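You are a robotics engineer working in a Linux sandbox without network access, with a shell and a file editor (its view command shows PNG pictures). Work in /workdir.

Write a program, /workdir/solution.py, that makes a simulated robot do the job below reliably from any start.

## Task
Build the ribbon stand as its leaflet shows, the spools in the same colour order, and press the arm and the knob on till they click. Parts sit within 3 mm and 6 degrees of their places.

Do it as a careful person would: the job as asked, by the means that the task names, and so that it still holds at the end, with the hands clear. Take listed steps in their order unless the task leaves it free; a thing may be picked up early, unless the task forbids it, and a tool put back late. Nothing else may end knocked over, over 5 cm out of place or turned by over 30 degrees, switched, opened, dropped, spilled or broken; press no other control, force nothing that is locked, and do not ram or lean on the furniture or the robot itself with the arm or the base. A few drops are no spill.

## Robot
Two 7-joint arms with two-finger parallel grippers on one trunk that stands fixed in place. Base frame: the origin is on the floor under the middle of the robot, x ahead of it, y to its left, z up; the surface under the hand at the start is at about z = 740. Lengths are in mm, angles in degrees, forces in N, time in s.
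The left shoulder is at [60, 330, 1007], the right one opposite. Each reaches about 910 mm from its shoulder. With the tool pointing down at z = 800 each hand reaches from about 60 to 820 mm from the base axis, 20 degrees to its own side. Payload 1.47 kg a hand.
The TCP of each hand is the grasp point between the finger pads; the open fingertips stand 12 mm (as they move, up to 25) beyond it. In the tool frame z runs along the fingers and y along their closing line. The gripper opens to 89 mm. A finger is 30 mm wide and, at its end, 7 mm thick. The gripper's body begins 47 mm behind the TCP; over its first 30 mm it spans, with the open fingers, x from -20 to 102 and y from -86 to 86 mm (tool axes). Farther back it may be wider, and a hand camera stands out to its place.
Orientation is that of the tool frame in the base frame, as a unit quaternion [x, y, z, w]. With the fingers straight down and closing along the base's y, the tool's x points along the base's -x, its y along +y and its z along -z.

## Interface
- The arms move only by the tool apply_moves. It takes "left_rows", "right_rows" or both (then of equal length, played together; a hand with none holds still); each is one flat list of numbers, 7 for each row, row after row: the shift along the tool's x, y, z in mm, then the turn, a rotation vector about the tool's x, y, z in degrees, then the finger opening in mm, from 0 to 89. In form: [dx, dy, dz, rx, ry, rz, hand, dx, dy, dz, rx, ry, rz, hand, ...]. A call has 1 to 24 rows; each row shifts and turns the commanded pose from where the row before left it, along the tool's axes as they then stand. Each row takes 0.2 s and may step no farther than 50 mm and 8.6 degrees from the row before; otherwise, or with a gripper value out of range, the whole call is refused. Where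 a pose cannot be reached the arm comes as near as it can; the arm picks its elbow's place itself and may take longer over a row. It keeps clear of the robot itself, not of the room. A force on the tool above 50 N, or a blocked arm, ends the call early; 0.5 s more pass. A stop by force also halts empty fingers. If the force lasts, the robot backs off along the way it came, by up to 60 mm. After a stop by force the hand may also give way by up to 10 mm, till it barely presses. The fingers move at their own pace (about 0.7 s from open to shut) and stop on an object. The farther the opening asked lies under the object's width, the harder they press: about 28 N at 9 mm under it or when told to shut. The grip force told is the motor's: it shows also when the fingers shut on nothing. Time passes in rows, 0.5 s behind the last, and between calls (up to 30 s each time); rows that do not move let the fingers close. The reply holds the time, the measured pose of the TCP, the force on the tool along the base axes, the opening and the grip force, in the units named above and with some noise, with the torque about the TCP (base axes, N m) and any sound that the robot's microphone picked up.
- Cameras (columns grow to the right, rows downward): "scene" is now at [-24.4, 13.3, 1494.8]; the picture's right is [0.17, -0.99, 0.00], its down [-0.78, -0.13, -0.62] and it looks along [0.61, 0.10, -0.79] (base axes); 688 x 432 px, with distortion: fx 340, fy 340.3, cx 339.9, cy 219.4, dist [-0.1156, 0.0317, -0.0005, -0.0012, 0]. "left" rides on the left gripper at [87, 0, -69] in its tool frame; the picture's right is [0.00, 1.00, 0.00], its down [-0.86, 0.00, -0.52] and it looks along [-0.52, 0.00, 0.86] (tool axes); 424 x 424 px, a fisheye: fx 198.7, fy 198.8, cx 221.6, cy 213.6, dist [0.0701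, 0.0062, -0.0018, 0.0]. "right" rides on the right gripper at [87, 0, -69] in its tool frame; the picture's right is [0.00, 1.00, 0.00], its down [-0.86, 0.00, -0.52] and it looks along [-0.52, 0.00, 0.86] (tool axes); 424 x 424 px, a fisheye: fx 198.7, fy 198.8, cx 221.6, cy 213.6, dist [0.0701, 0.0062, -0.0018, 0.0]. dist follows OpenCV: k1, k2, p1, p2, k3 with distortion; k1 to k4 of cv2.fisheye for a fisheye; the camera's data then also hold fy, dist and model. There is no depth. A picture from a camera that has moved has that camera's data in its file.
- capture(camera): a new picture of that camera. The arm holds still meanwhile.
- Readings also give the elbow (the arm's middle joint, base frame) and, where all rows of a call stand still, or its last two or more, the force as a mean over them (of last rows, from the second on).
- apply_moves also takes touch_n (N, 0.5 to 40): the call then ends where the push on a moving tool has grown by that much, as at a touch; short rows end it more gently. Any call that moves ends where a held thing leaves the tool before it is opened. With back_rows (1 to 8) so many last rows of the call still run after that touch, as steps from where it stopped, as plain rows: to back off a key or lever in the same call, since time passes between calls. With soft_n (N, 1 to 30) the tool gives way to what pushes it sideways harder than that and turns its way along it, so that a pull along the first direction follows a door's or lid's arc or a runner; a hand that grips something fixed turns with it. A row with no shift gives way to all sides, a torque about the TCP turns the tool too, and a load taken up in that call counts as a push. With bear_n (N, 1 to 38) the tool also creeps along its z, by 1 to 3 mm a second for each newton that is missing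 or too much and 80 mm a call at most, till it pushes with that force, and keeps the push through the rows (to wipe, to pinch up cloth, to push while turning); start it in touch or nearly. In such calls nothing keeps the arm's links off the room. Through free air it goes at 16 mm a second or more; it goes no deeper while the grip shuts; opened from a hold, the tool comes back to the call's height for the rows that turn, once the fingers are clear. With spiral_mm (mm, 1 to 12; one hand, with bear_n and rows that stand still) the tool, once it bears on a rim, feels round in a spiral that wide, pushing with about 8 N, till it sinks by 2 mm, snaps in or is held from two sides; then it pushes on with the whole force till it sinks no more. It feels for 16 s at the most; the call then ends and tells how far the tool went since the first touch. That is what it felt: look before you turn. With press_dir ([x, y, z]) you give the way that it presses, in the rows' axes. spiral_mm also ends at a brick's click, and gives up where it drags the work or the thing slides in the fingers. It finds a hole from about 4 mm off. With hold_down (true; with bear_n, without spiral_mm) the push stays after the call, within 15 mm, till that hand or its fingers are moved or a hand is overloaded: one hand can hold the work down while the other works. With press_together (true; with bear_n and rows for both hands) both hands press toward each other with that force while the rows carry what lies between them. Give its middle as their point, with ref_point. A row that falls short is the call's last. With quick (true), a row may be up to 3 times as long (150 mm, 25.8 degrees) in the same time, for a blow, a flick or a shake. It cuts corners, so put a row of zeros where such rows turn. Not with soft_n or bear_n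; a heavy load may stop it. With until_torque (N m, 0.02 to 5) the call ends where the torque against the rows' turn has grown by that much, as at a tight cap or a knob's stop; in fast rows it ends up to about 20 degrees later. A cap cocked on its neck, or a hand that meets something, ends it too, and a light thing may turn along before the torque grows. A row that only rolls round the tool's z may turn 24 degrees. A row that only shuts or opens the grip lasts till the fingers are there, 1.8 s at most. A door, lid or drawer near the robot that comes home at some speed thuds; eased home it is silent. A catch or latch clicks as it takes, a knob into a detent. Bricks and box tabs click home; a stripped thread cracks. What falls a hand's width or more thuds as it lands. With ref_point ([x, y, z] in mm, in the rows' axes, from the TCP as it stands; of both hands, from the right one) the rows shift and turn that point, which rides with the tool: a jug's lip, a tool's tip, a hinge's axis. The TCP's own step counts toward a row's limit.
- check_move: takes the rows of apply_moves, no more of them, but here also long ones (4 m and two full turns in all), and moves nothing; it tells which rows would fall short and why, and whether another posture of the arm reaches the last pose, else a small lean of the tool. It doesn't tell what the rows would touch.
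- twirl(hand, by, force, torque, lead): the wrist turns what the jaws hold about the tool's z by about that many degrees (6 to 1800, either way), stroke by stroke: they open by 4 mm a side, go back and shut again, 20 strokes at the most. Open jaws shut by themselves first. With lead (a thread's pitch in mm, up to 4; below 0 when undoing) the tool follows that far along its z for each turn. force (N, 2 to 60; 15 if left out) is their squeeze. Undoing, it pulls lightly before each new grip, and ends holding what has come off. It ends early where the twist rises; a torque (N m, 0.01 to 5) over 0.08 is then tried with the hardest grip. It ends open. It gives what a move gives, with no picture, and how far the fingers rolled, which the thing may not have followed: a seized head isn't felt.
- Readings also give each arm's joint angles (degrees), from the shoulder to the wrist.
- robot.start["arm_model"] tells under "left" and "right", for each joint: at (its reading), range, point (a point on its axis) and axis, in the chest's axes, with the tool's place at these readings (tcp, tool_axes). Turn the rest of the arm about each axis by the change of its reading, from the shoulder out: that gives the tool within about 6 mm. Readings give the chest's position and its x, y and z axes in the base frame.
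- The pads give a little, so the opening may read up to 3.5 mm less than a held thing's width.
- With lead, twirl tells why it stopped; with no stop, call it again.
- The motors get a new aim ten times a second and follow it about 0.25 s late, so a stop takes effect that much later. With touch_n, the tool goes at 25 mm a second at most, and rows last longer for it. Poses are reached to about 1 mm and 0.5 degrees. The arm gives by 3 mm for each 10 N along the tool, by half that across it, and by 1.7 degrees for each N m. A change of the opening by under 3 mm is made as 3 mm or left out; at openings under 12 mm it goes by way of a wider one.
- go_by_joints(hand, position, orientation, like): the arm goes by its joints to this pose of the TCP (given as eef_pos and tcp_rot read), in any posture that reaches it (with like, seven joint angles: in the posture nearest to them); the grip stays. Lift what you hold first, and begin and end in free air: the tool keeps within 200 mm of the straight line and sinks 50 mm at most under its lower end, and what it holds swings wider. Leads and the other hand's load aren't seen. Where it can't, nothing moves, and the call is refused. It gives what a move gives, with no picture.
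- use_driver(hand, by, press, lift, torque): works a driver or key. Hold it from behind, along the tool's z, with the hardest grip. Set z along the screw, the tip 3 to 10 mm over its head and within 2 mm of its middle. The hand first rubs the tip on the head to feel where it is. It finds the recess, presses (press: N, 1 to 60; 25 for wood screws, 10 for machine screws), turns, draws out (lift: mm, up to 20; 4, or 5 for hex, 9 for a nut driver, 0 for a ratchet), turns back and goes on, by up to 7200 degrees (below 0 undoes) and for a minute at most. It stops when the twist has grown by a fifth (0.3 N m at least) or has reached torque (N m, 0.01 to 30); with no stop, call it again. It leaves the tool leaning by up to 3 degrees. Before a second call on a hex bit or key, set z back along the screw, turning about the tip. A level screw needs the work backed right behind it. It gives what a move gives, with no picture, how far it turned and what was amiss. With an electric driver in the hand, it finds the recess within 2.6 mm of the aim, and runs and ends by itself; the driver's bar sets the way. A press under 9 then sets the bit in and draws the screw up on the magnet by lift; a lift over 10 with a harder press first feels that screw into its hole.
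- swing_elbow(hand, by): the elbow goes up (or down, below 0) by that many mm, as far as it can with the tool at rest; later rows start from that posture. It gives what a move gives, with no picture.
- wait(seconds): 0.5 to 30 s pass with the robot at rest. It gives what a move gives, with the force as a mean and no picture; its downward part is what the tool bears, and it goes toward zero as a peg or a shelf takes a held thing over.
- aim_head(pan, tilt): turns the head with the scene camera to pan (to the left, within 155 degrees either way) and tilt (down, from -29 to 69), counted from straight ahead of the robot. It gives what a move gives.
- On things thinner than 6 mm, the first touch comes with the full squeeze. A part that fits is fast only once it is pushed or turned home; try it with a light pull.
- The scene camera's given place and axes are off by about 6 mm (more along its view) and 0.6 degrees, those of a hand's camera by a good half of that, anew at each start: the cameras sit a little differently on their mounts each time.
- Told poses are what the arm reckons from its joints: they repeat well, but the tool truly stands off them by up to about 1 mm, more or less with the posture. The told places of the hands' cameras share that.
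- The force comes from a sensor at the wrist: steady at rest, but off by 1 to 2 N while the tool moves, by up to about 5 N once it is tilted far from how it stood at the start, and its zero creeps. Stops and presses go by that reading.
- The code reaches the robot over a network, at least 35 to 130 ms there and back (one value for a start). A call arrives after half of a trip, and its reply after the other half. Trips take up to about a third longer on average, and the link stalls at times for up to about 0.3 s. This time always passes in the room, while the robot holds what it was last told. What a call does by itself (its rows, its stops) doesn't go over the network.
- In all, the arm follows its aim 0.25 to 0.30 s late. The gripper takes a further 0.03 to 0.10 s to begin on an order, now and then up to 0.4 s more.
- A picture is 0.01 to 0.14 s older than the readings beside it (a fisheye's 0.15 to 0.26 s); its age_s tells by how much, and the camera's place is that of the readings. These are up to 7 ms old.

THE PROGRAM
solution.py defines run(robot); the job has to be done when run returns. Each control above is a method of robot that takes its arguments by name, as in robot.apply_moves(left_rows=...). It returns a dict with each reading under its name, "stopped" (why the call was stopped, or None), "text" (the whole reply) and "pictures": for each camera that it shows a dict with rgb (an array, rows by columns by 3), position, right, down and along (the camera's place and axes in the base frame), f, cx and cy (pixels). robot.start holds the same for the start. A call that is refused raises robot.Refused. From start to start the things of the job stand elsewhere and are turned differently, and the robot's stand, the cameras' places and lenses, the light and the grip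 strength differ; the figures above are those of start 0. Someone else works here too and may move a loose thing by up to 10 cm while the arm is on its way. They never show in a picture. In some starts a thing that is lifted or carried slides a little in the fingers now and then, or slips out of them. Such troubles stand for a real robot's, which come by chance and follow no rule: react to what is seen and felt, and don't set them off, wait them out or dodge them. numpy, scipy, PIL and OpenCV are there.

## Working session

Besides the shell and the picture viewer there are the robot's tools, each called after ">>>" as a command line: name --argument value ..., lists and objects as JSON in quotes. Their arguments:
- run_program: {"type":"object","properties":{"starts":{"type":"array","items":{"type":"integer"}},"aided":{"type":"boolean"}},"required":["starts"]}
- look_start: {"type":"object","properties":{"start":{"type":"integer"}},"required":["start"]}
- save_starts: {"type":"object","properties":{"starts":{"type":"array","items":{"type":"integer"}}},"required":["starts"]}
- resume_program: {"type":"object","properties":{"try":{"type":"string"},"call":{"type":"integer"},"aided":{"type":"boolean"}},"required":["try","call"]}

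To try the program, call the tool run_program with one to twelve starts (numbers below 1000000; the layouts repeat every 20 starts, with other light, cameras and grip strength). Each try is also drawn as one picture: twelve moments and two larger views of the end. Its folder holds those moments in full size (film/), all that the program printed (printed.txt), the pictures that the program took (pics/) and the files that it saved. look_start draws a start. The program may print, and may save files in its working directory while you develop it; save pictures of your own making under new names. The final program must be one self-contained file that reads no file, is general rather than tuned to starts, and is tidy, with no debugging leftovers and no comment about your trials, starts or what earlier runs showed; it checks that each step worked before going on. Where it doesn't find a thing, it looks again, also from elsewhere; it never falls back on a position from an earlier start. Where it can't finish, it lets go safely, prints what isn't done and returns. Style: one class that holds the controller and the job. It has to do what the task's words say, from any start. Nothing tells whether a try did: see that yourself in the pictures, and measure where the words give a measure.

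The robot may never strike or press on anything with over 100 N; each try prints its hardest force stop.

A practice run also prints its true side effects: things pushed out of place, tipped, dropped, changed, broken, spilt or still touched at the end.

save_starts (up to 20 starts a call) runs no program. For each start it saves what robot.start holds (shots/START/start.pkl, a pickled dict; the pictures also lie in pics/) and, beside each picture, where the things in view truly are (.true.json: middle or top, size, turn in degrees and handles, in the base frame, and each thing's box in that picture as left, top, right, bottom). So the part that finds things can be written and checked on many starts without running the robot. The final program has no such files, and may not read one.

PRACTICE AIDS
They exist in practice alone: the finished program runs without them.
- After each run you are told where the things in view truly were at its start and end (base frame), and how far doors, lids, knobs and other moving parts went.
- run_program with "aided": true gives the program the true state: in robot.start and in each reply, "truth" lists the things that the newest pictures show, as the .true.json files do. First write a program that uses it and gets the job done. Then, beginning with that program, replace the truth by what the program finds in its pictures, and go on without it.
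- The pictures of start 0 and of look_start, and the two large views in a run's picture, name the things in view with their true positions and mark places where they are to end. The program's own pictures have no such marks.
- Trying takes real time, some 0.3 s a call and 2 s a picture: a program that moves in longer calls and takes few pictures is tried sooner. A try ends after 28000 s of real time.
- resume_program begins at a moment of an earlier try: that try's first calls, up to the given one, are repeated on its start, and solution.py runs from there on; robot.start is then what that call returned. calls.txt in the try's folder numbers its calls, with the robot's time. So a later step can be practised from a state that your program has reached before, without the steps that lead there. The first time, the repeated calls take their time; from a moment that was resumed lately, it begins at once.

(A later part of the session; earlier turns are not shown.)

```bash
cd /workdir && cat dev/src/a_geometry.py dev/src/b_motion.py
```

```text
"""Builds the ribbon stand: upright, arm, five spools in the leaflet's order, knob.

The left hand looks, carries and fits; the right hand backs the upright against
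the pushes. Parts are found by fitting edge models to the left hand's pictures.
Lengths are in mm, angles in degrees, forces in N; poses are 4x4 matrices.
"""
from functools import lru_cache
from itertools import product
from types import SimpleNamespace as Record

import cv2
import numpy as np
from numpy.linalg import inv, norm
from scipy import ndimage
from scipy.optimize import linear_sum_assignment
from scipy.spatial import ConvexHull
from scipy.spatial.transform import Rotation

UP = np.array([0.0, 0.0, 1.0])
GAMMA = 2.2


def unit(v):
    v = np.asarray(v, float)
    return v / (norm(v, axis=-1, keepdims=True) + 1e-12)


def wrap(angle):
    return (angle + 180.0) % 360.0 - 180.0


def bearing(v):
    return np.degrees(np.arctan2(v[1], v[0]))


def between(a, b):
    """The angle between two directions."""
    return np.degrees(np.arccos(np.clip(unit(a) @ unit(b), -1, 1)))


def pose(rotation=np.eye(3), position=(0, 0, 0)):
    result = np.eye(4)
    result[:3, :3] = rotation
    result[:3, 3] = position
    return result


def shift(x, y, z):
    return pose(position=(x, y, z))


def turn(x, y, z):
    """A turn by a rotation vector."""
    return pose(cv2.Rodrigues(np.radians([float(x), float(y), float(z)]))[0])


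def turn_of(frame):
    return Rotation.from_matrix(frame[:3, :3]).as_rotvec(degrees=True)


def apply(frame, points):
    return np.asarray(points, float) @ frame[:3, :3].T + frame[:3, 3]


def apart(a, b):
    """The distance and the angle between two poses."""
    return norm(b[:3, 3] - a[:3, 3]), norm(turn_of(inv(a) @ b))


def blend(a, b, share):
    """The pose that lies a share of the way from one to another."""
    return shift(*(share * (b - a)[:3, 3])) @ a @ turn(*(share * turn_of(inv(a) @ b)))


def tool_pose(point, heading, tilt, at=(0, 0, 0)):
    """The tool with its own point `at` on `point` and its closing line level.

    The camera's side faces `heading`; a positive tilt raises the camera.
    """
    (a, c), (b, s) = np.cos(np.radians([heading, tilt])), np.sin(np.radians([heading, tilt]))
    rotation = np.array([[a * c, b, a * s], [b * c, -a, b * s], [s, 0, -c]])
    return pose(rotation, np.asarray(point, float) - rotation @ np.asarray(at, float))


def tool_angles(tool):
    """Heading and tilt of a tool pose."""
    heading = bearing(tool[:3, 1]) + 90
    ahead = turn(0, 0, heading)[:3, 0]
    return wrap(heading), np.degrees(np.arctan2(tool[:3, 2] @ ahead, -tool[2, 2]))


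def improve(misses, x, weight, spreads):
    """One robust least-squares step for unknowns that are expected within 1 of zero."""
    miss = misses(x)
    slope = np.column_stack([(misses(x + 0.01 * axis) - miss) / 0.01 for axis in np.eye(len(x))])
    step = np.zeros(len(x))
    for spread in spreads:
        trust = weight / (1 + ((miss + slope @ step) / spread) ** 2) ** 1.5
        step = -np.linalg.solve(slope.T @ (trust[:, None] * slope) + np.eye(len(x)), slope.T @ (trust * miss) + x)
    return x + step


def ring(radius, z, count=48):
    angles = np.linspace(0, 2 * np.pi, count, endpoint=False)
    return np.column_stack([radius * np.cos(angles), radius * np.sin(angles), np.full(count, float(z))])


def lathe(*profile):
    """Corners of a round body, from (radius, z) pairs."""
    return np.vstack([ring(radius, z) for radius, z in profile])


def lattice(xs, ys, zs):
    return np.stack(np.meshgrid(xs, ys, zs, indexing="ij"), -1).reshape(-1, 3).astype(float)


def rectangle(x0, x1, y0, y1, z):
    return np.array([[x0, y0, z], [x1, y0, z], [x1, y1, z], [x0, y1, z]], float)


def skin(bodies, spacing):
    """Points about a spacing apart over the faces of convex bodies, corners first."""
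    weights = lattice(range(13), range(13), [0]) / 12
    weights[:, 2] = 1 - weights.sum(1)
    faces = [(weights[weights[:, 2] >= 0] @ body[ConvexHull(body).simplices]).reshape(-1, 3) for body in bodies]
    points = np.vstack([np.empty((0, 3)), *bodies, *faces])
    return points[np.unique((points / spacing).round(), axis=0, return_index=True)[1]]


def model(bodies, outlines=(), spacing=2.5):
    """Edge samples of convex bodies and of (polygon, normal) outlines on their faces."""
    edges, solids = [], []
    for corners in bodies:
        hull = ConvexHull(corners)
        normals = hull.equations[:, :3]
        solids.append(np.unique(hull.equations.round(5), axis=0))
        for face, neighbours in enumerate(hull.neighbors):
            for k, other in enumerate(neighbours):
                cosine = normals[face] @ normals[other]
                if face < other and cosine < 0.99999:
                    a, b = corners[np.delete(hull.simplices[face], k)]
                    edges.append((a, b, normals[face], normals[other], cosine < 0.5))
    for polygon, normal in outlines:
        edges += [(a, b, normal, normal, True) for a, b in zip(polygon, np.roll(polygon, 1, 0))]
    rows = []
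    for a, b, first, second, sharp in edges:
        count = max(1, round(norm(b - a) / spacing))
        rows += [np.r_[a + (b - a) * (k + 0.5) / count, (b - a) / count, first, second, sharp] for k in range(count)]
    rows = np.array(rows)
    return Record(points=rows[:, :3], steps=rows[:, 3:6], first=rows[:, 6:9], second=rows[:, 9:12],
                  sharp=rows[:, 12] > 0, solids=solids, bodies=bodies, outlines=outlines,
                  skin=skin(bodies, 18), middle=(rows[:, :3].min(0) + rows[:, :3].max(0)) / 2)


def joined(*placed):
    """One model from (model, pose) pairs."""
    return model([apply(frame, body) for part, frame in placed for body in part.bodies],
                 [(apply(frame, polygon), frame[:3, :3] @ normal)
                  for part, frame in placed for polygon, normal in part.outlines])


def behind(solids, eye, points):
    """Which points the convex solids hide from the eye."""
    hidden = np.zeros(len(points), bool)
    for planes in solids:
        start = planes[:, :3] @ eye + planes[:, 3] + 0.25
        rate = (points - eye) @ planes[:, :3].T + 1e-12
        crossing = -start / rate
        entry = np.where(rate < 0, crossing, 0).max(1)
        hidden |= np.maximum(entry, 0) < np.minimum(np.where(rate > 0, crossing, 1).min(1), 1)
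    return hidden


def fingertip(opening):
    """How far the fingertips stand beyond the TCP."""
    return np.sqrt(55.0 ** 2 - (opening / 2 - 9.0) ** 2) - 30.0


def finger_bodies(opening):
    """Corners of both pads and their links, in the tool frame."""
    tip, half = fingertip(opening), opening / 2
    pad = np.vstack([lattice((-15, 15), (half, half + 7.5), [tip]),
                     lattice((-15, 15), (half, half + 10), [tip - 40]),
                     lattice((-9, 9), [half + 22], [tip - 48])])
    link = np.vstack([lattice((-13, 13), (half + 3, half + 27), [tip - 42]),
                      lattice((-19, 19), (half + 3, half + 42), [tip - 68]),
                      lattice((-19, 19), (14, 56), [-85])])
    return [body * [1, side, 1] for body in (pad, link) for side in (1, -1)]


def hand_bodies(opening):
    """Corners of the fingers, the gripper's body, the camera and the last link, in the tool frame."""
    return [*finger_bodies(opening),
            np.vstack([lattice((-20, 20), (-54, 54), [-47]), lattice((-38, 38), (-50, 50), (-115, -150))]),
            np.vstack([lattice((68, 104), (-22, 22), (-58, -100)), lattice((38, 80), (-22, 22), [-150])]),
            lathe((46, -150), (46, -285))[::6]]


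@lru_cache(None)
def hand_skin(opening):
    bodies = hand_bodies(opening)
    return np.vstack([skin(bodies[:2], 14), skin(bodies[2:4], 22), skin(bodies[4:], 32)])


WRIST = 72 * unit(lattice((-1, 0, 1), (-1, 0, 1), (-1, 0)))

# The plinth's x runs from the socket to the far end. The other parts share the
# axes of the finished stand: z along the arm, x up; their seats lie on that axis.
HUES = {"red": 25, "yellow": 79, "green": 138, "blue": 242, "purple": 305}
SPOOL = model([lathe((28, 0), (28, 20))],
              [(ring(radius, z), side * UP) for radius in (7.6, 15.9) for z, side in ((0, -1), (20, 1))])
MODELS = {
    "plinth": model([np.vstack([lathe((6, 0), (6, 28))[::3] + corner for corner in rectangle(-89, 89, -39, 39, 0)])],
                    [(rectangle(-76.5, -53.5, -22.5, 22.5, 28), UP)], spacing=3.5),
    "upright": model([np.vstack([lathe((22, -22), (22, 0)), lattice([-88], (-22, 22), (-22, 0))])],
                     [(ring(6.3, 0), UP)]),
    "arm": model([lathe((5, -16), (6, -15), (6, 0)), lathe((10, 0), (10, 5)),
                  lathe((6, 5), (6, 110)), lathe((4, 110), (4, 119.2), (3.3, 120))]),
    "knob": model([lathe((13, 0), (13, 15), (11, 17.5), (6, 19.4), (1, 20))]),
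    "rest": model([lattice((-50, 50), (-20, 20), (0, 4))]
                  + [lattice((x - 4, x + 4), (y - 3, y + 3), (4, 21)) for x in (-42, 42) for y in (-10, 10)]),
    **{colour: SPOOL for colour in HUES},
}
UPRIGHT_ON_PLINTH = pose([[0, 0, 1], [0, -1, 0], [1, 0, 0]], (-54, 0, 96))
LEANING = shift(-78, 0, -11) @ turn(0, -2, 0) @ shift(78, 0, 11)
ARM_ON_REST = pose([[0, 0, 1], [0, -1, 0], [1, 0, 0]], (-58, 0, 20))
SOCKET, TENON, SHOULDER, TIP = 20.0, 16.0, 110.0, 120.0
FIRST_SPOOL, SPOOL_PITCH, SPOOL_SAG = 5.5, 20.5, 1.0
ARM_WITH_REST = joined((MODELS["arm"], np.eye(4)), (MODELS["rest"], inv(ARM_ON_REST)))

# The ways in which a loose part can lie, the usual one first, each with the turn that brings it onto itself.
ON_SIDE = pose(ARM_ON_REST[:3, :3])
LYING = {
    "plinth": [(np.eye(4), 360)],
    "upright": [(shift(33, 0, 22), 360), (shift(33, 0, 0) @ turn(180, 0, 0), 360),
                (shift(33, -11, 22) @ turn(90, 0, 0), 360), (shift(33, 11, 22) @ turn(-90, 0, 0), 360)],
    "arm": [(ARM_ON_REST, 360), (shift(-52, 0, 10.2) @ turn(0, 2.2, 0) @ ON_SIDE, 360)],
    "knob": [(np.eye(4), 1), (shift(-9, 0, 13) @ ON_SIDE, 360), (shift(0, 0, 20) @ turn(180, 0, 0), 1)],
    **{colour: [(np.eye(4), 1), (shift(-10, 0, 28) @ ON_SIDE, 180)] for colour in HUES},
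}
# Points at which a part shows its colour, with its range of hue, least saturation and highest log brightness.
PATCHES = {
    "plinth": (lattice(range(-35, 85, 15), (-25, 0, 25), [22]), (0, 360), 0.0, -0.05),
    "upright": (lattice(range(-58, -15, 8), (-10, 0, 10), [-8]), (30, 95), 0.1, 0.5),
    "arm": (lattice([0], [0], range(10, 105, 5)), (30, 95), 0.1, 0.5),
    "knob": (np.vstack([ring(3, 10, 6), ring(7, 10, 12)]), (-20, 85), 0.1, -0.3),
    **{colour: (ring(22, 17, 24), (hue - 28, hue + 28), 0.1, 0.5) for colour, hue in HUES.items()},
}
GRIP_POINTS = {"plinth": (-85.75, 0, 23), "upright": (-36, 0, -11), "arm": (0, 0, 56), "knob": (0, 0, 9),
               **{colour: (0, 0, 10) for colour in HUES}}
ON_TABLE = (5, 5, 0.1, 0.1, 0.1, 5)

# The leaflet's frame lies on its foot line under the "from above" panel, x toward its back.
LEAFLET_LEAN, LEAFLET_LEFT, LEAFLET_TOP = 27.0, 338.0, 268.0
PANEL_ON_LEAFLET = turn(0, LEAFLET_LEAN, 0) @ pose([[0, 0, -1], [-1, 0, 0], [0, 1, 0]], (0, 0, 48))
STRIPES = -27.8 + 14.8 * np.arange(5)
PANEL = model([], [(rectangle(-68, 68, -33, 33, 0), UP), (rectangle(-35, 39, -20, 20, 0), UP)])

# The map of heights: its corner, cell size and cell count, and the gaps that it tells apart.
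MAP_CORNER, MAP_CELL, MAP_SIZE = np.array([60.0, -630.0]), 3.0, (320, 480)
GAPS = (3, 6, 12, 18, 30)
CLUTTER_HEIGHT, CHAIR_HEIGHT = 66.0, 185.0
PARKED = tool_pose((380, -400, 1050), 100, 0)
LOOKOUTS = [tool_pose(point, 0, 25) for point in ((440, 370, 1030), (440, 170, 1030), (420, 0, 1030))]
HOVER, BRACE_OPENING = 70.0, 18.0
EASY = 4.5
BLOCKED, GRIP_PUSH, FIRM_PUSH = 8.0, 20.0, 43.0
TRIALS = [(0, 0), (0, 0), (-1.5, 0), (1.5, 0), (0, 1.5), (0, -1.5), (-3, 0), (3, 0)]
ATTEMPTS = 12


class RibbonStand:
    """The controller and the job. A step that goes wrong raises RuntimeError."""

    def __init__(self, robot):
        self.robot = robot
        self.state = robot.start
        self.opening = {"left": 89.0, "right": 89.0}
        self.aim = {hand: self.tool(hand) for hand in self.opening}
        self.shoulder = {hand: np.add(robot.start["chest position"], robot.start["arm_model"][hand]["point"][0])
                         for hand in self.opening}
        self.told_mount = inv(self.tool()) @ self.camera_pose(robot.start["pictures"]["left"])
        self.mount = self.told_mount
        self.table = 740.0
        self.cells = lattice(*(MAP_CORNER[k] + MAP_CELL * np.arange(MAP_SIZE[k]) for k in (0, 1)), [self.table])
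        self.surroundings = np.full(MAP_SIZE, CHAIR_HEIGHT, np.float32)
        self.bare = np.zeros(MAP_SIZE, bool)
        self.leaflet = None
        self.parts = {}
        self.order = []
        self.steps = []
        self.done = []
        self.held = None
        self.in_hand = None
        self.held_width = 0.0
        self.picked_at = None
        self.allowance = 0.0
        self.braced = False
        self.clicked = False

    # ------------------------------------------------------------------ moving

    def tool(self, hand="left"):
        return pose(Rotation.from_quat(self.state[f"{hand}_tcp_rot"]).as_matrix(), self.state[f"{hand}_eef_pos"])

    def width(self):
        return self.state["left_width"]

    def force(self, hand="left"):
        return np.array(self.state.get(f"{hand}_mean force", self.state[f"{hand}_ft_force"]))

    def rows(self, hand, path):
        steps = inv([self.aim[hand], *path[:-1]]) @ np.array(path)
        return [float(value) for step in steps for value in (*step[:3, 3], *turn_of(step), self.opening[hand])]

    def take_in(self, reply, halted=()):
        """Adopts a reply's readings; the aims of halted hands are where these now stand."""
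        self.state = reply
        self.aim.update({hand: self.tool(hand) for hand in halted})
        self.clicked |= "snap" in str(reply.get("heard"))
        if self.held and self.width() < 0.7 * self.held_width:
            name, self.held = self.held, None
            self.parts[name] = self.tool() @ self.in_hand
            raise RuntimeError(f"the {name} slipped out of the fingers")

    def play(self, paths, **options):
        """Moves the hands through their lists of poses; tells whether they got to the end."""
        for first in range(0, max(map(len, paths.values())), 24):
            pieces = {hand: path[first:first + 24] for hand, path in paths.items()}
            reply = self.robot.apply_moves(**{f"{hand}_rows": self.rows(hand, piece) for hand, piece in pieces.items()},
                                           **options)
            self.aim.update({hand: piece[-1] for hand, piece in pieces.items()})
            self.take_in(reply, paths if reply["stopped"] else ())
            if reply["stopped"]:
                return False
        return True

    def pause(self):
        self.take_in(self.robot.wait(seconds=0.5))

    def grip(self, opening, hand="left"):
        if opening != self.opening[hand]:
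            self.opening[hand] = opening
            self.play({hand: [self.aim[hand]]})

    def slide(self, goal, hand="left", step=20.0, **options):
        """Moves a hand in a straight line; tells whether nothing stopped it."""
        distance, angle = apart(self.aim[hand], goal)
        count = int(max(distance / step, angle / 6)) + 1
        return self.play({hand: [blend(self.aim[hand], goal, (k + 1) / count) for k in range(count)]}, **options)

    def advance(self, way, hand="left", **options):
        return self.slide(shift(*way) @ self.aim[hand], hand, **options)

    def settle(self, goal, hand="left"):
        """Brings a hand in free air exactly onto a nearby pose, and corrects its reckoned aim by the readings."""
        for _ in range(4):
            if not self.slide(goal, hand, step=12.0):
                raise RuntimeError(f"the {hand} hand met something")
            distance, angle = apart(self.tool(hand), goal)
            self.aim[hand] = blend(goal, self.tool(hand), 1.0 if distance > 1.6 or angle > 0.7 else 0.3)
            if distance < 0.8 and angle < 0.3:
                break

    def travel(self, goal, hand="left", ignore=()):
        """Moves a hand to a pose by the best way that keeps clear of all known things."""
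        path = next((path for path in self.routes(goal, hand, ignore)[:8] if self.reachable(path, hand)), None)
        if path is None:
            raise RuntimeError(f"the {hand} hand found no way to {goal[:3, 3].round()}")
        for piece in np.array_split(path, len(path) // 8 + 1):
            self.raise_elbow(hand)
            if not self.play({hand: piece}):
                raise RuntimeError(f"the {hand} hand met something on its way")
        distance, angle = apart(self.tool(hand), goal)
        if distance > 12 or angle > 5:
            raise RuntimeError(f"the {hand} hand fell short of {goal[:3, 3].round()}")
        self.settle(goal, hand)

    def raise_elbow(self, hand):
        """Swings an elbow that has sunk to the side back up, away from the furniture."""
        lean = np.prod(np.sin(np.radians(self.state[f"{hand}_joint angles"][1:3])))
        if abs(lean) > 0.5:
            self.take_in(self.robot.swing_elbow(hand=hand, by=150.0), [hand])

    def reachable(self, path, hand):
        picks = np.unique(np.linspace(0, len(path) - 1, 24).round().astype(int))
        reply = self.robot.check_move(**{f"{hand}_rows": self.rows(hand, np.array(path)[picks])})
        return not any("would fall short" in key for key in reply)

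    def go_home(self):
        """Lifts the left hand and brings its arm into an easy posture above the table."""
        self.advance(UP * max(0.0, self.table + 200 - self.tool()[2, 3]), touch_n=12.0)
        try:
            self.travel(LOOKOUTS[0])
        except RuntimeError:
            home = tool_pose((430, 330, 1130), 0, 0)
            self.advance((home[:3, 3] - self.tool()[:3, 3]) * [0.3, 0.3, 1])
            self.take_in(self.robot.go_by_joints(
                hand="left", position=home[:3, 3].tolist(), like=[0, -20, 0, 110, 0, 90, 0],
                orientation=Rotation.from_matrix(home[:3, :3]).as_quat().tolist()))

    # ------------------------------------------------------------------ planning

    @staticmethod
    def cell_of(points):
        index = ((np.asarray(points)[..., :2] - MAP_CORNER) / MAP_CELL + 0.5).astype(np.int32)
        return np.clip(index[..., 0], 0, MAP_SIZE[0] - 1), np.clip(index[..., 1], 0, MAP_SIZE[1] - 1)

    @staticmethod
    def widen(image, radius):
        size = 2 * round(radius / MAP_CELL) + 1
        return cv2.dilate(image.astype(np.float32), cv2.getStructuringElement(cv2.MORPH_ELLIPSE, (size, size)))

    def footprint(self, points):
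        corners = cv2.convexHull(np.column_stack(self.cell_of(points)[::-1]))
        return cv2.fillConvexPoly(np.zeros(MAP_SIZE, np.uint8), corners, 1) > 0

    def obstacles(self, hand="left", ignore=()):
        """Maps of the heights over the table that a hand must clear, widened by each of the gaps."""
        heights = self.surroundings.copy()
        bodies = [apply(frame, body) for name, frame in self.parts.items() if name not in (*ignore, self.held)
                  for body in MODELS[name].bodies]
        if hand == "left" and self.braced:
            bodies += [apply(self.tool("right"), body) for body in hand_bodies(self.opening["right"])]
        for body in bodies:
            heights = np.maximum(heights, self.footprint(body) * (body[:, 2].max() - self.table))
        heights[heights <= 0] = -99
        return np.stack([self.widen(heights, gap) for gap in (0, *GAPS)], -1)

    def strain(self, hand, tools):
        """How awkward tool poses are for an arm with its elbow up, and where its wrist then is."""
        def angle(a, b, about):
            return np.abs(np.degrees(np.arctan2((np.cross(a, b) * about).sum(1), (a * b).sum(1))))

        x, z = tools[:, :3, 0], tools[:, :3, 2]
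        flange = tools[:, :3, 3] - 247 * z - self.shoulder[hand]
        offset = unit(flange * [1, 1, 0])
        for _ in range(8):
            wrist = flange - 76 * offset
            span, out = norm(wrist, axis=1), unit(wrist * [1, 1, 0])
            fold = np.arccos(np.clip((span ** 2 + 351 ** 2 - 298 ** 2) / (2 * span * 351), -1, 1))
            pitch = (np.arcsin(wrist[:, 2] / span) - fold - np.radians(12.75))[:, None]
            forearm = out * np.cos(pitch) + UP * np.sin(pitch)
            hinge = unit(np.cross(forearm, z))
            offset = unit(offset + np.cross(z, hinge))
        loads = np.maximum(0, [(span - 560) / 80, (250 - norm(wrist[:, :2], axis=1)) / 100,
                               (angle(np.cross(UP, out), hinge, forearm) - 70) / 65,
                               (45 - angle(forearm, z, hinge)) / 27, (angle(x, offset, z) - 115) / 55])
        return (loads ** 2).sum(0) + 100 * (loads > 1).any(0), wrist + self.shoulder[hand]

    def hand_points(self, opening, name=None, in_hand=None):
        """Points all over the hand and what it holds, in the tool frame."""
        points = hand_skin(round(opening))
        return points if name is None else np.vstack([points, apply(in_hand, MODELS[name].skin)])

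    def gap(self, points, maps):
        """For each set of points, its least distance from the obstacles; below 0 where it hits one."""
        height = points[..., 2] - self.table
        over = height[..., None] - maps[self.cell_of(points)]
        return np.where(height.min(-1) < 0.5, -1, np.maximum(over, (-1, 0.5, *GAPS[:-1])).min((-1, -2)).clip(max=30))

    def rate(self, tools, points, maps, hand="left"):
        """The strain of tool poses and the gaps that they leave."""
        tools = np.asarray(tools)
        strain, wrists = self.strain(hand, tools)
        placed = points @ tools[:, :3, :3].transpose(0, 2, 1) + tools[:, None, :3, 3]
        return strain, np.minimum(self.gap(placed, maps), self.gap(wrists[:, None] + WRIST, maps))

    def cost(self, tools, points, maps, hand="left"):
        """Below 100 for tool poses that can be taken; the lower, the easier and roomier."""
        strain, gap = self.rate(tools, points, maps, hand)
        return strain + np.where(gap > 0, 8 / (np.abs(gap) + 1), 100)

    def routes(self, goal, hand, ignore):
        """Clear ways from the hand's pose to a goal, the best first."""
        start = self.aim[hand]
        carried = (self.held, self.in_hand) if hand == "left" else ()
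        points, maps = self.hand_points(self.state[f"{hand}_width"], *carried), self.obstacles(hand, ignore)
        first, last = (np.r_[tool[:3, 3], tool_angles(tool)] for tool in (start, goal))
        spin = wrap(last[3] - first[3])
        found = []
        for rise in (None, 0, 40, 90, 150, 220):
            for winding, pull, lean in product((spin, spin - np.copysign(360, spin)), (0, 0.4, 0.8), (1, 0)):
                if rise is None and (pull or not lean):
                    continue
                stops = np.array([first, first, last, last])
                stops[2:, 3] = first[3] + winding
                if rise is not None:
                    stops[1:3, 2] = max(first[2], last[2]) + rise
                    stops[1:3, :2] += pull * (self.shoulder[hand][:2] * [1, 0.7] + [400, 0] - stops[1:3, :2])
                    stops[1:3, 4] *= lean
                pace = np.cumsum([0, *norm(np.diff(stops, axis=0) / [30, 30, 30, 6.5, 6.5], axis=1)])
                marks = np.linspace(0, pace[-1], int(pace[-1]) + 2)
                states = np.column_stack([np.interp(marks, pace, column) for column in stops.T])
                path = np.array([start, *(tool_pose(s[:3], s[3], s[4]) for s in states), goal])
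                strain, gap = self.rate(path, points, maps, hand)
                wanted = np.minimum(18, np.minimum(gap[0] + 4 * marks, gap[-1] + 4 * marks[::-1]))
                leaving = np.cumprod(strain >= 100).sum()
                if (gap[2:-1] > 0).all() and (strain[min(leaving, 12):] < 100).all() and self.unwound(path, hand):
                    found.append((pace[-1] / 25 + strain[leaving:].max(initial=0)
                                  + np.maximum(wanted - gap[1:-1], 0).max() / 3, path))
                    if rise is None and (gap[1:-1] >= wanted).all() and strain.max() < strain[[0, -1]].max() + 0.2:
                        if pace[-1] < 8:
                            return [path]
        return [path for _, path in sorted(found, key=lambda entry: entry[0])]

    def unwound(self, path, hand):
        """Whether a path keeps the hand's roll away from the last joint's stops."""
        out = path[:, :3, 3] - self.shoulder[hand]
        roll = np.degrees(np.unwrap(np.arctan2(path[:, 1, 1], path[:, 0, 1]) - np.arctan2(out[:, 1], out[:, 0]))) + 90
        joint = self.state[f"{hand}_joint angles"][6] * (1 if hand == "left" else -1)
        roll += 360 * round((joint - roll[0]) / 360)
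        return abs(roll[-1]) < 180
```

```bash
cd /workdir && cat dev/src/c_vision.py dev/src/d_finding.py
```

```text
    # ------------------------------------------------------------------ pictures

    @staticmethod
    def camera_pose(picture):
        axes = np.column_stack([picture["right"], picture["down"], picture["along"]])
        return pose(Rotation.from_matrix(axes).as_matrix(), picture["position"])

    def make_view(self, picture):
        rgb = np.asarray(picture["rgb"], np.float32)
        fingers = [ConvexHull(body).equations - [0, 0, 0, 0.2] for body in finger_bodies(self.width() + 0.5)]
        smooth, light = (cv2.GaussianBlur(image, (0, 0), 0.6) for image in (rgb, rgb ** GAMMA))
        return Record(rgb=rgb, smooth=smooth, light=light, lens=picture, fingers=fingers, held=self.held,
                      in_hand=self.in_hand, tool=self.camera_pose(picture) @ inv(self.told_mount))

    def look(self, place=None):
        """A picture by the left hand at rest, from a tool pose if one is given."""
        if place is not None:
            self.travel(place)
        self.pause()
        return self.make_view(self.robot.capture(camera="left")["pictures"]["left"])

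    @staticmethod
    def pixels(lens, points):
        """Fisheye projection of points given in the camera's frame."""
        radius = np.hypot(points[..., 0], points[..., 1]) + 1e-9
        angle = np.arctan2(radius, points[..., 2])
        scale = angle * np.polyval([*np.asarray(lens["dist"])[::-1], 1], np.minimum(angle, 1.5) ** 2) / radius
        return np.stack([lens["f"] * scale * points[..., 0] + lens["cx"],
                         lens["fy"] * scale * points[..., 1] + lens["cy"]], -1)

    def project(self, view, points):
        return self.pixels(view.lens, apply(inv(view.tool @ self.mount), points))

    @staticmethod
    def sample(image, pixels):
        flat = pixels.reshape(-1, 2).astype(np.float32)
        rows = np.resize(flat, (len(flat) // 1024 + 1, 1024, 2))
        values = cv2.remap(image, rows, None, cv2.INTER_LINEAR, borderMode=cv2.BORDER_REPLICATE)
        return values.reshape(-1, 3)[:len(flat)].reshape(*pixels.shape[:-1], 3)

    def in_sight(self, view, points, blockers=()):
        """Which points show in the picture past the hand and the (solids, pose) blockers."""
        camera = view.tool @ self.mount
        rays = unit(apply(inv(camera), points))
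        seen = (rays[:, 2] > 0.55) & (rays[:, 1] < 0.6 * rays[:, 2])
        pixels = self.pixels(view.lens, rays)
        seen &= (pixels > 2).all(1) & (pixels < np.array(view.rgb.shape[1::-1]) - 3).all(1)
        for solids, frame in [(view.fingers, view.tool), *blockers]:
            local = inv(frame)
            seen[seen] = ~behind(solids, apply(local, camera[:3, 3]), apply(local, points[seen]))
        return seen

    def colours(self, view, points):
        """Colours at those of the points that are in sight."""
        return self.sample(view.smooth, self.project(view, points[self.in_sight(view, points)]))

    def table_white(self, view, centre, radii):
        """The colour of the bare table around a place."""
        colours = self.colours(view, np.vstack([ring(r, self.table) for r in radii]) + [centre[0], centre[1], 0])
        if len(colours) < 8:
            return np.full(3, 170.0)
        return np.median(colours[colours.min(1) >= np.percentile(colours.min(1), 55)], 0) + 1

    @staticmethod
    def tint(colours, white):
        """Hue, saturation and log brightness of colours, relative to a white."""
        red, green, blue = np.moveaxis(np.log(colours / white + 0.05), -1, 0)
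        a, b = red - green, (red + green) / 2 - blue
        return np.degrees(np.arctan2(b, a)), np.hypot(a, b), (red + green + blue) / 3

    # ------------------------------------------------------------------ edge fitting

    def match_edges(self, view, shape, frame, reach, blockers):
        """For the visible edge samples of a shape, the picture's edges within `reach` pixels."""
        eye = apply(inv(frame), (view.tool @ self.mount)[:3, 3])
        rays = unit(eye - shape.points)
        first, second = (rays * shape.first).sum(1), (rays * shape.second).sum(1)
        index = np.flatnonzero((first * second < 0) | (shape.sharp & (np.minimum(first, second) > 0.2)))
        index = index[self.in_sight(view, apply(frame, shape.points[index]), [(shape.solids, frame), *blockers])]
        points = shape.points[index]
        pixels = self.project(view, apply(frame, points))
        along = self.project(view, apply(frame, points + shape.steps[index])) - pixels
        length = np.minimum(norm(along, axis=1), 4.0)
        along = unit(along)
        across = along[:, ::-1] * [1, -1]
        offsets = np.arange(-reach - 2, reach + 2.01, 0.5)
        line = pixels[:, None] + offsets[:, None] * across[:, None]
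        light = sum(self.sample(view.light, line + k * along[:, None]) for k in (-1, 0, 1)) / 3
        shade = light ** (1 / GAMMA)
        slope, true_slope = (norm(change + 1.5 * (change - change.mean(2, keepdims=True)), axis=2)
                             for change in (2 * np.gradient(profile, axis=1) for profile in (shade, light)))
        peak = (slope >= np.roll(slope, 1, 1)) & (slope > np.roll(slope, -1, 1)) & (np.abs(offsets) <= reach)
        contrast = slope / (shade.mean(2) + 40)
        strength = peak * contrast ** 2 / (contrast ** 2 + 0.085 ** 2)
        rows = np.arange(len(index))
        best = (strength * contrast ** 0.25 * np.exp(-0.8 * (offsets / reach) ** 2)).argmax(1)
        top = best + np.argmax([true_slope[rows, best + k] for k in range(-2, 3)], 0) - 2
        before, middle, after = (true_slope[rows, top + k] for k in (-1, 0, 1))
        bend = np.minimum(before - 2 * middle + after, -1e-3)
        distance = offsets[top] + np.clip(0.25 * (before - after) / bend, -0.3, 0.3)
        return Record(points=points, targets=pixels + distance[:, None] * across, across=across,
                      distance=distance, length=length, strength=strength[rows, best])

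    def fit(self, views, shape, guess, slack, reaches=(6, 4, 3, 2, 2), pivot=None, in_hand=False, blockers=()):
        """Fits a shape's pose to the pictures; gives the pose and the share of its edges that show.

        `slack` is how far the guess may be off: three shifts and three turns about
        the pivot, in the base's axes or, for a held part, the tool's.
        """
        centre = apply(guess, shape.points.mean(0)) if pivot is None else np.asarray(pivot, float)
        slack = np.asarray(slack, float)

        def placed(x):
            return shift(*(centre + x[:3] * slack[:3])) @ turn(*(x[3:] * slack[3:])) @ shift(*-centre) @ guess

        def in_room(view, x):
            return view.tool @ placed(x) if in_hand else placed(x)

        def matched(x, reach):
            return [self.match_edges(view, shape, in_room(view, x), reach, [*blockers] + (
                [(MODELS[view.held].solids, view.tool @ view.in_hand)] if view.held and not in_hand else []))
                for view in views]

        def misses(x):
            return np.concatenate([((self.project(view, apply(in_room(view, x), m.points)) - m.targets)
                                    * m.across).sum(1) for view, m in zip(views, matches)])

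        x = np.zeros(6)
        for reach in reaches:
            matches = matched(x, reach)
            weight = np.concatenate([m.length * m.strength for m in matches])
            if weight.sum() < 10:
                return guess, 0.0
            x = improve(misses, x, 0.3 * weight, reach / np.array([1, 2, 3, 4, 4]))
        matches = matched(x, 2)
        shown = sum((m.length * m.strength * np.exp(-0.5 * m.distance ** 2)).sum() for m in matches)
        return placed(x), shown / (sum(m.length.sum() for m in matches) + 5)

    def edge_map(self, view, xs, ys, z):
        """Edges of the picture laid on a level plane, as their doubled direction."""
        points = lattice(xs, ys, [z])
        pixels = self.project(view, points).reshape(len(xs), len(ys), 2)
        image = cv2.GaussianBlur(np.log(self.sample(view.smooth, pixels) + 30), (0, 0), 0.7)
        image += 1.5 * (image - image.mean(2, keepdims=True))
        dx, dy = np.gradient(image, axis=(0, 1))
        doubled = ((dx + 1j * dy) ** 2).sum(2) / ((dx ** 2 + dy ** 2).sum(2) + 0.07 ** 2)
        seen = self.in_sight(view, points) & (self.leaflet_height(points) <= 0)
        return (doubled * seen.reshape(doubled.shape)).astype(np.complex64)

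    def sweep(self, view, shape, lying, centre, radius, headings, count):
        """The poses on the table at which a shape's top view best fits the picture."""
        points, steps = apply(lying, shape.points), shape.steps @ lying[:3, :3].T
        rays = unit(apply(inv(lying), [0, 0, 2000]) - shape.points)
        first, second = (rays * shape.first).sum(1), (rays * shape.second).sum(1)
        use = (first * second < 0) | (shape.sharp & (np.minimum(first, second) > 0.2))
        use &= ~behind(shape.solids, apply(inv(lying), [0, 0, 2000]), shape.points)
        run = np.cumsum(norm(steps[:, :2], axis=1) * use)
        index = np.searchsorted(run, (np.arange(70) + 0.5) / 70 * run[-1])
        spots = points[index, 0] + 1j * points[index, 1]
        normals = -np.exp(2j * np.arctan2(steps[index, 1], steps[index, 0]))
        levels = 4 * np.round(points[index, 2] / 4 + 0.01)
        cell, size = 2.0, int(radius) + 1
        border = int(np.abs(spots).max() / cell) + 2
        span = (np.arange(size + 2 * border) - border - (size - 1) / 2) * cell
        maps = {z: self.edge_map(view, centre[0] + span, centre[1] + span, self.table + z) for z in set(levels)}
        scores = np.zeros((len(headings), size, size), np.float32)
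        for score, heading in zip(scores, headings):
            spin = np.exp(1j * np.radians(heading))
            for spot, normal, z in zip(spots * spin / cell, normals * spin ** 2, levels):
                i, j = border + round(spot.real), border + round(spot.imag)
                score += (maps[z][i:i + size, j:j + size] * np.complex64(normal.conjugate())).real / len(spots)
        peaks = np.argwhere((scores == ndimage.maximum_filter(scores, (7, 7, 7), mode="wrap")) & (scores > 0.15))
        peaks = sorted(peaks, key=lambda peak: -scores[tuple(peak)])[:count]
        return [shift(centre[0] + span[border + i], centre[1] + span[border + j], self.table)
                @ turn(0, 0, headings[k]) @ lying for k, i, j in peaks]

    # ------------------------------------------------------------------ finding things

    def leaflet_height(self, points):
        """How high the leaflets stand over the table at these places; below 0 beside them."""
        if self.leaflet is None:
            return np.full(len(points), -1.0)
        x, y, _ = apply(inv(self.leaflet), points).T
        x = x + np.clip(-0.1 * (y + 60), 0, 30)
        return np.where(y < LEAFLET_LEFT, np.minimum(x / np.tan(np.radians(LEAFLET_LEAN)), LEAFLET_TOP), -1.0)

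    def calibrate(self, views, names):
        """Refines the camera's place on the hand from parts seen in several attitudes."""
        starts = [shift(0, 0, -self.table) @ self.parts[name] for name in names]
        slack = np.r_[4, 4, 4, 0.4, 0.4, 0.4, 0.2, np.full(3 * len(names), 10.0)]
        table = self.table

        def adopt(x):
            x = x * slack
            self.mount = self.told_mount @ shift(*x[:3]) @ turn(*x[3:6])
            self.table = table + x[6]
            for name, start, (dx, dy, spin) in zip(names, starts, x[7:].reshape(-1, 3)):
                self.parts[name] = shift(dx, dy, self.table) @ start @ turn(0, 0, spin * (name not in HUES))

        def misses(x):
            adopt(x)
            return np.concatenate([((self.project(view, apply(self.parts[name], m.points)) - m.targets)
                                    * m.across).sum(1) for view, name, m in matches])

        matches = []
        for view, name in product(views, names):
            frame, support = self.fit([view], MODELS[name], self.parts[name], [6, 6, 5, 0.3, 0.3, 2], (9, 6, 4, 3, 2))
            if support > 0.6:
                matches.append((view, name, self.match_edges(view, MODELS[name], frame, 2, [])))
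        x = np.zeros(len(slack))
        for _ in range(3):
            x = improve(misses, x, 0.05 * np.concatenate([m.length * m.strength for *_, m in matches]), (8, 2, 1, 0.6))
        adopt(x)

    def read_leaflet(self, views):
        """Finds the leaflet by its "from above" panel and reads the spools' order off it."""
        places = lattice(np.arange(450, 950, 5), np.arange(-250, 300, 3), [self.table])
        stripes = apply(PANEL_ON_LEAFLET, lattice(STRIPES, (-10, 0, 10), [0]))
        border = apply(PANEL_ON_LEAFLET, lattice((-50, -15, 20, 55), (-26, 26), [0]))
        paper = apply(PANEL_ON_LEAFLET, np.vstack([lattice((-76, 76), (-20, 20), [0]), lattice((25, 55), [42], [0])]))

        def reading(view, feet):
            def at(points):
                return self.sample(view.smooth, self.project(view, feet[:, None] + points))

            white = np.median(at(paper), 1, keepdims=True) + 1
            hue, saturation, _ = self.tint(at(stripes).reshape(-1, 5, 3, 3).mean(2), white)
            match = np.exp(-(wrap(hue[..., None] - list(HUES.values())) / 40) ** 2)
            dark = (self.tint(at(border), white)[2] < -0.5).mean(1) * self.in_sight(view, feet + stripes[7])
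            return match * (np.minimum(saturation / 0.2, 1) * dark[:, None])[..., None]

        foot = places[sum(reading(view, places).max(1).prod(1) for view in views).argmax()]
        match = sum(reading(view, foot[None])[0] for view in views)
        slots, colours = linear_sum_assignment(-match)
        panel, support = self.fit(views, PANEL, shift(*foot) @ PANEL_ON_LEAFLET, (8, 8, 0.1, 0.1, 0.1, 4))
        if support < 0.4 or match[slots, colours].min() < 0.25:
            raise RuntimeError("the leaflet cannot be read")
        self.leaflet = panel @ inv(PANEL_ON_LEAFLET)
        self.order = [list(HUES)[k] for k in colours]

    def likeness(self, name, views, frame):
        """The share of a part's patch that shows the part's colour."""
        patch, (low, high), palest, brightest = PATCHES[name]
        patch = apply(frame, patch)
        verdicts = []
        for view in views:
            hue, saturation, light = self.tint(self.colours(view, patch),
                                               self.table_white(view, patch.mean(0), (36, 50, 70, 100)))
            verdicts += [*(((hue - low) % 360 < high - low) & (saturation > palest) & (light < brightest))]
        return sum(verdicts) / (len(verdicts) + 2)

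    def middle(self, name, frame=None):
        return apply(self.parts[name] if frame is None else frame, MODELS[name].middle)

    def taken(self, name, frame):
        """Whether another known part is where this one would be."""
        point = self.middle(name, frame)
        return any((planes @ inv(place) @ [*point, 1]).max() < 5 for other, place in self.parts.items()
                   if other != name and (name, other) != ("arm", "rest") for planes in MODELS[other].solids)

    def search(self, name, views, centre=None, radius=260, tumbled=False):
        """The pose of a loose part in the pictures, or None; without a centre, all across the table."""
        guesses = []
        for lying, period in LYING[name][:None if tumbled else 1]:
            shape = ARM_WITH_REST if lying is ARM_ON_REST else MODELS[name]
            shape = self.assembly(self.done) if name in self.done else shape
            for view in views:
                around = (self.leaflet[0, 3] - 140, view.tool[1, 3]) if centre is None else centre
                count = 14 if period == 1 else 4
                guesses += [(shape, frame)
                            for frame in self.sweep(view, shape, lying, around, radius, range(0, period, 5), count)]
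        best, top = None, 0.4
        for shape, guess in guesses:
            if not self.taken(name, guess) and self.likeness(name, views, guess) > 0.4:
                frame, support = self.fit(views, shape, guess, ON_TABLE, (5, 3, 2, 2))
                support *= min(1, 0.3 + self.likeness(name, views, frame))
                if support > top:
                    best, top = frame, support
        return best

    def note(self, name, frame):
        """Records where a part is; an arm that lies on its rest also tells where that is."""
        self.parts[name] = frame
        rest = frame @ inv(ARM_ON_REST)
        if name == "arm" and abs(rest[2, 3] - self.table) < 3 and rest[2, 2] > 0.99:
            self.parts["rest"] = rest

    def map_table(self, views):
        """Maps the bare table, and the heights of the leaflets, the clutter and the chair at the corner."""
        bare = np.zeros(MAP_SIZE, bool)
        leaflets = self.leaflet_height(self.cells).reshape(MAP_SIZE)
        for view in views:
            image = self.sample(view.smooth, self.project(view, self.cells)).reshape(*MAP_SIZE, 3)
            hue, saturation, light = self.tint(image, self.table_white(view, self.middle("upright"), (70, 110, 150)))
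            plain = np.hypot(*np.gradient(cv2.GaussianBlur(light, (0, 0), 0.8))) < 0.055
            plain &= (light > -1.0) & ((saturation < 0.2) | (np.abs(wrap(hue - 235)) < 40) & (saturation < 0.5))
            bare |= plain & self.in_sight(view, self.cells).reshape(MAP_SIZE) & (leaflets <= 0)
        x, y = self.cells[:, :2].T.reshape(2, *MAP_SIZE)
        near = x < self.leaflet[0, 3]
        labels = ndimage.label(ndimage.binary_opening(bare & near, iterations=2))[0]
        known = self.widen(sum(self.footprint(apply(frame, np.vstack(MODELS[name].bodies)))
                               for name, frame in self.parts.items()), 18) > 0
        top = self.footprint(self.cells[labels.ravel() == 1 + np.bincount(labels[known], minlength=2)[1:].argmax()])
        front = np.median(np.where(top, x, np.inf).min(0)[top.any(0)]) - 3
        left = np.median(np.where(top, y, -np.inf).max(1)[top.any(1)]) + 3
        top = (x > front + 9) & (y < left - 9) & (y > y[top].min()) & (self.widen(leaflets, 9) <= 0)
        clutter = ndimage.binary_opening(top & near & ~bare & ~known, iterations=3)
        chair = (x < front - 55) & (y > left - 120)
        self.bare = top & ~clutter & near
        self.surroundings = np.maximum.reduce(
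            [leaflets, CLUTTER_HEIGHT * clutter, CHAIR_HEIGHT * chair]).astype(np.float32)

    def vantage(self, point, heading, tilt, distance):
        """An easy tool pose near this attitude from which the camera sees a point past what the hand holds."""
        options = list(product(range(-60, 61, 15), (-10, 0, 10), (0, 40, 90)))
        sight = unit([0, -0.45 if self.held else -0.1, 1])
        tools = [tool_pose(point, heading + a, tilt + b, apply(self.mount, sight * (distance + c)))
                 for a, b, c in options]
        costs = self.cost(tools, self.hand_points(self.width(), self.held, self.in_hand), self.obstacles())
        return tools[np.argmin(costs + (np.abs(options) / [60, 30, 150]).sum(1))]

    @staticmethod
    def lookouts(again):
        """Tool poses that overlook the table, different ones each time."""
        return [shift(60 * (again % 3), -40 * (again % 2), 15 * (again % 4)) @ place for place in LOOKOUTS]

    def survey(self, again):
        """Reads the leaflet, finds the parts, calibrates the camera and maps the table."""
        self.travel(PARKED, "right")
        self.parts, self.mount = {}, self.told_mount
        places = self.lookouts(again)
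        views = [self.look(place) for place in places]
        self.read_leaflet(views)
        for name in ("plinth", "upright", *HUES, "arm", "knob"):
            frame = self.search(name, views)
            if frame is None and len(views) == len(places):
                views += [self.look(tool_pose((400, y, 1030), -60, 10)) for y in (100, 330)]
                frame = self.search(name, views)
            if frame is None:
                raise RuntimeError(f"the {name} is not in sight")
            self.note(name, frame)
        self.map_table(views)
        centre = np.mean([self.middle(name) for name in ("upright", *HUES)], 0)
        views += [self.look(self.vantage(centre, heading, tilt, 210))
                  for heading, tilt in ((80, 35), (60, -5), (-100, 45))]
        self.calibrate(views, ["plinth", "upright", *HUES])
        for name, shape in (("arm", ARM_WITH_REST), ("knob", MODELS["knob"])):
            self.note(name, self.fit(views, shape, self.parts[name], ON_TABLE)[0])
        self.read_leaflet(views[:3])
        self.map_table(views)
```

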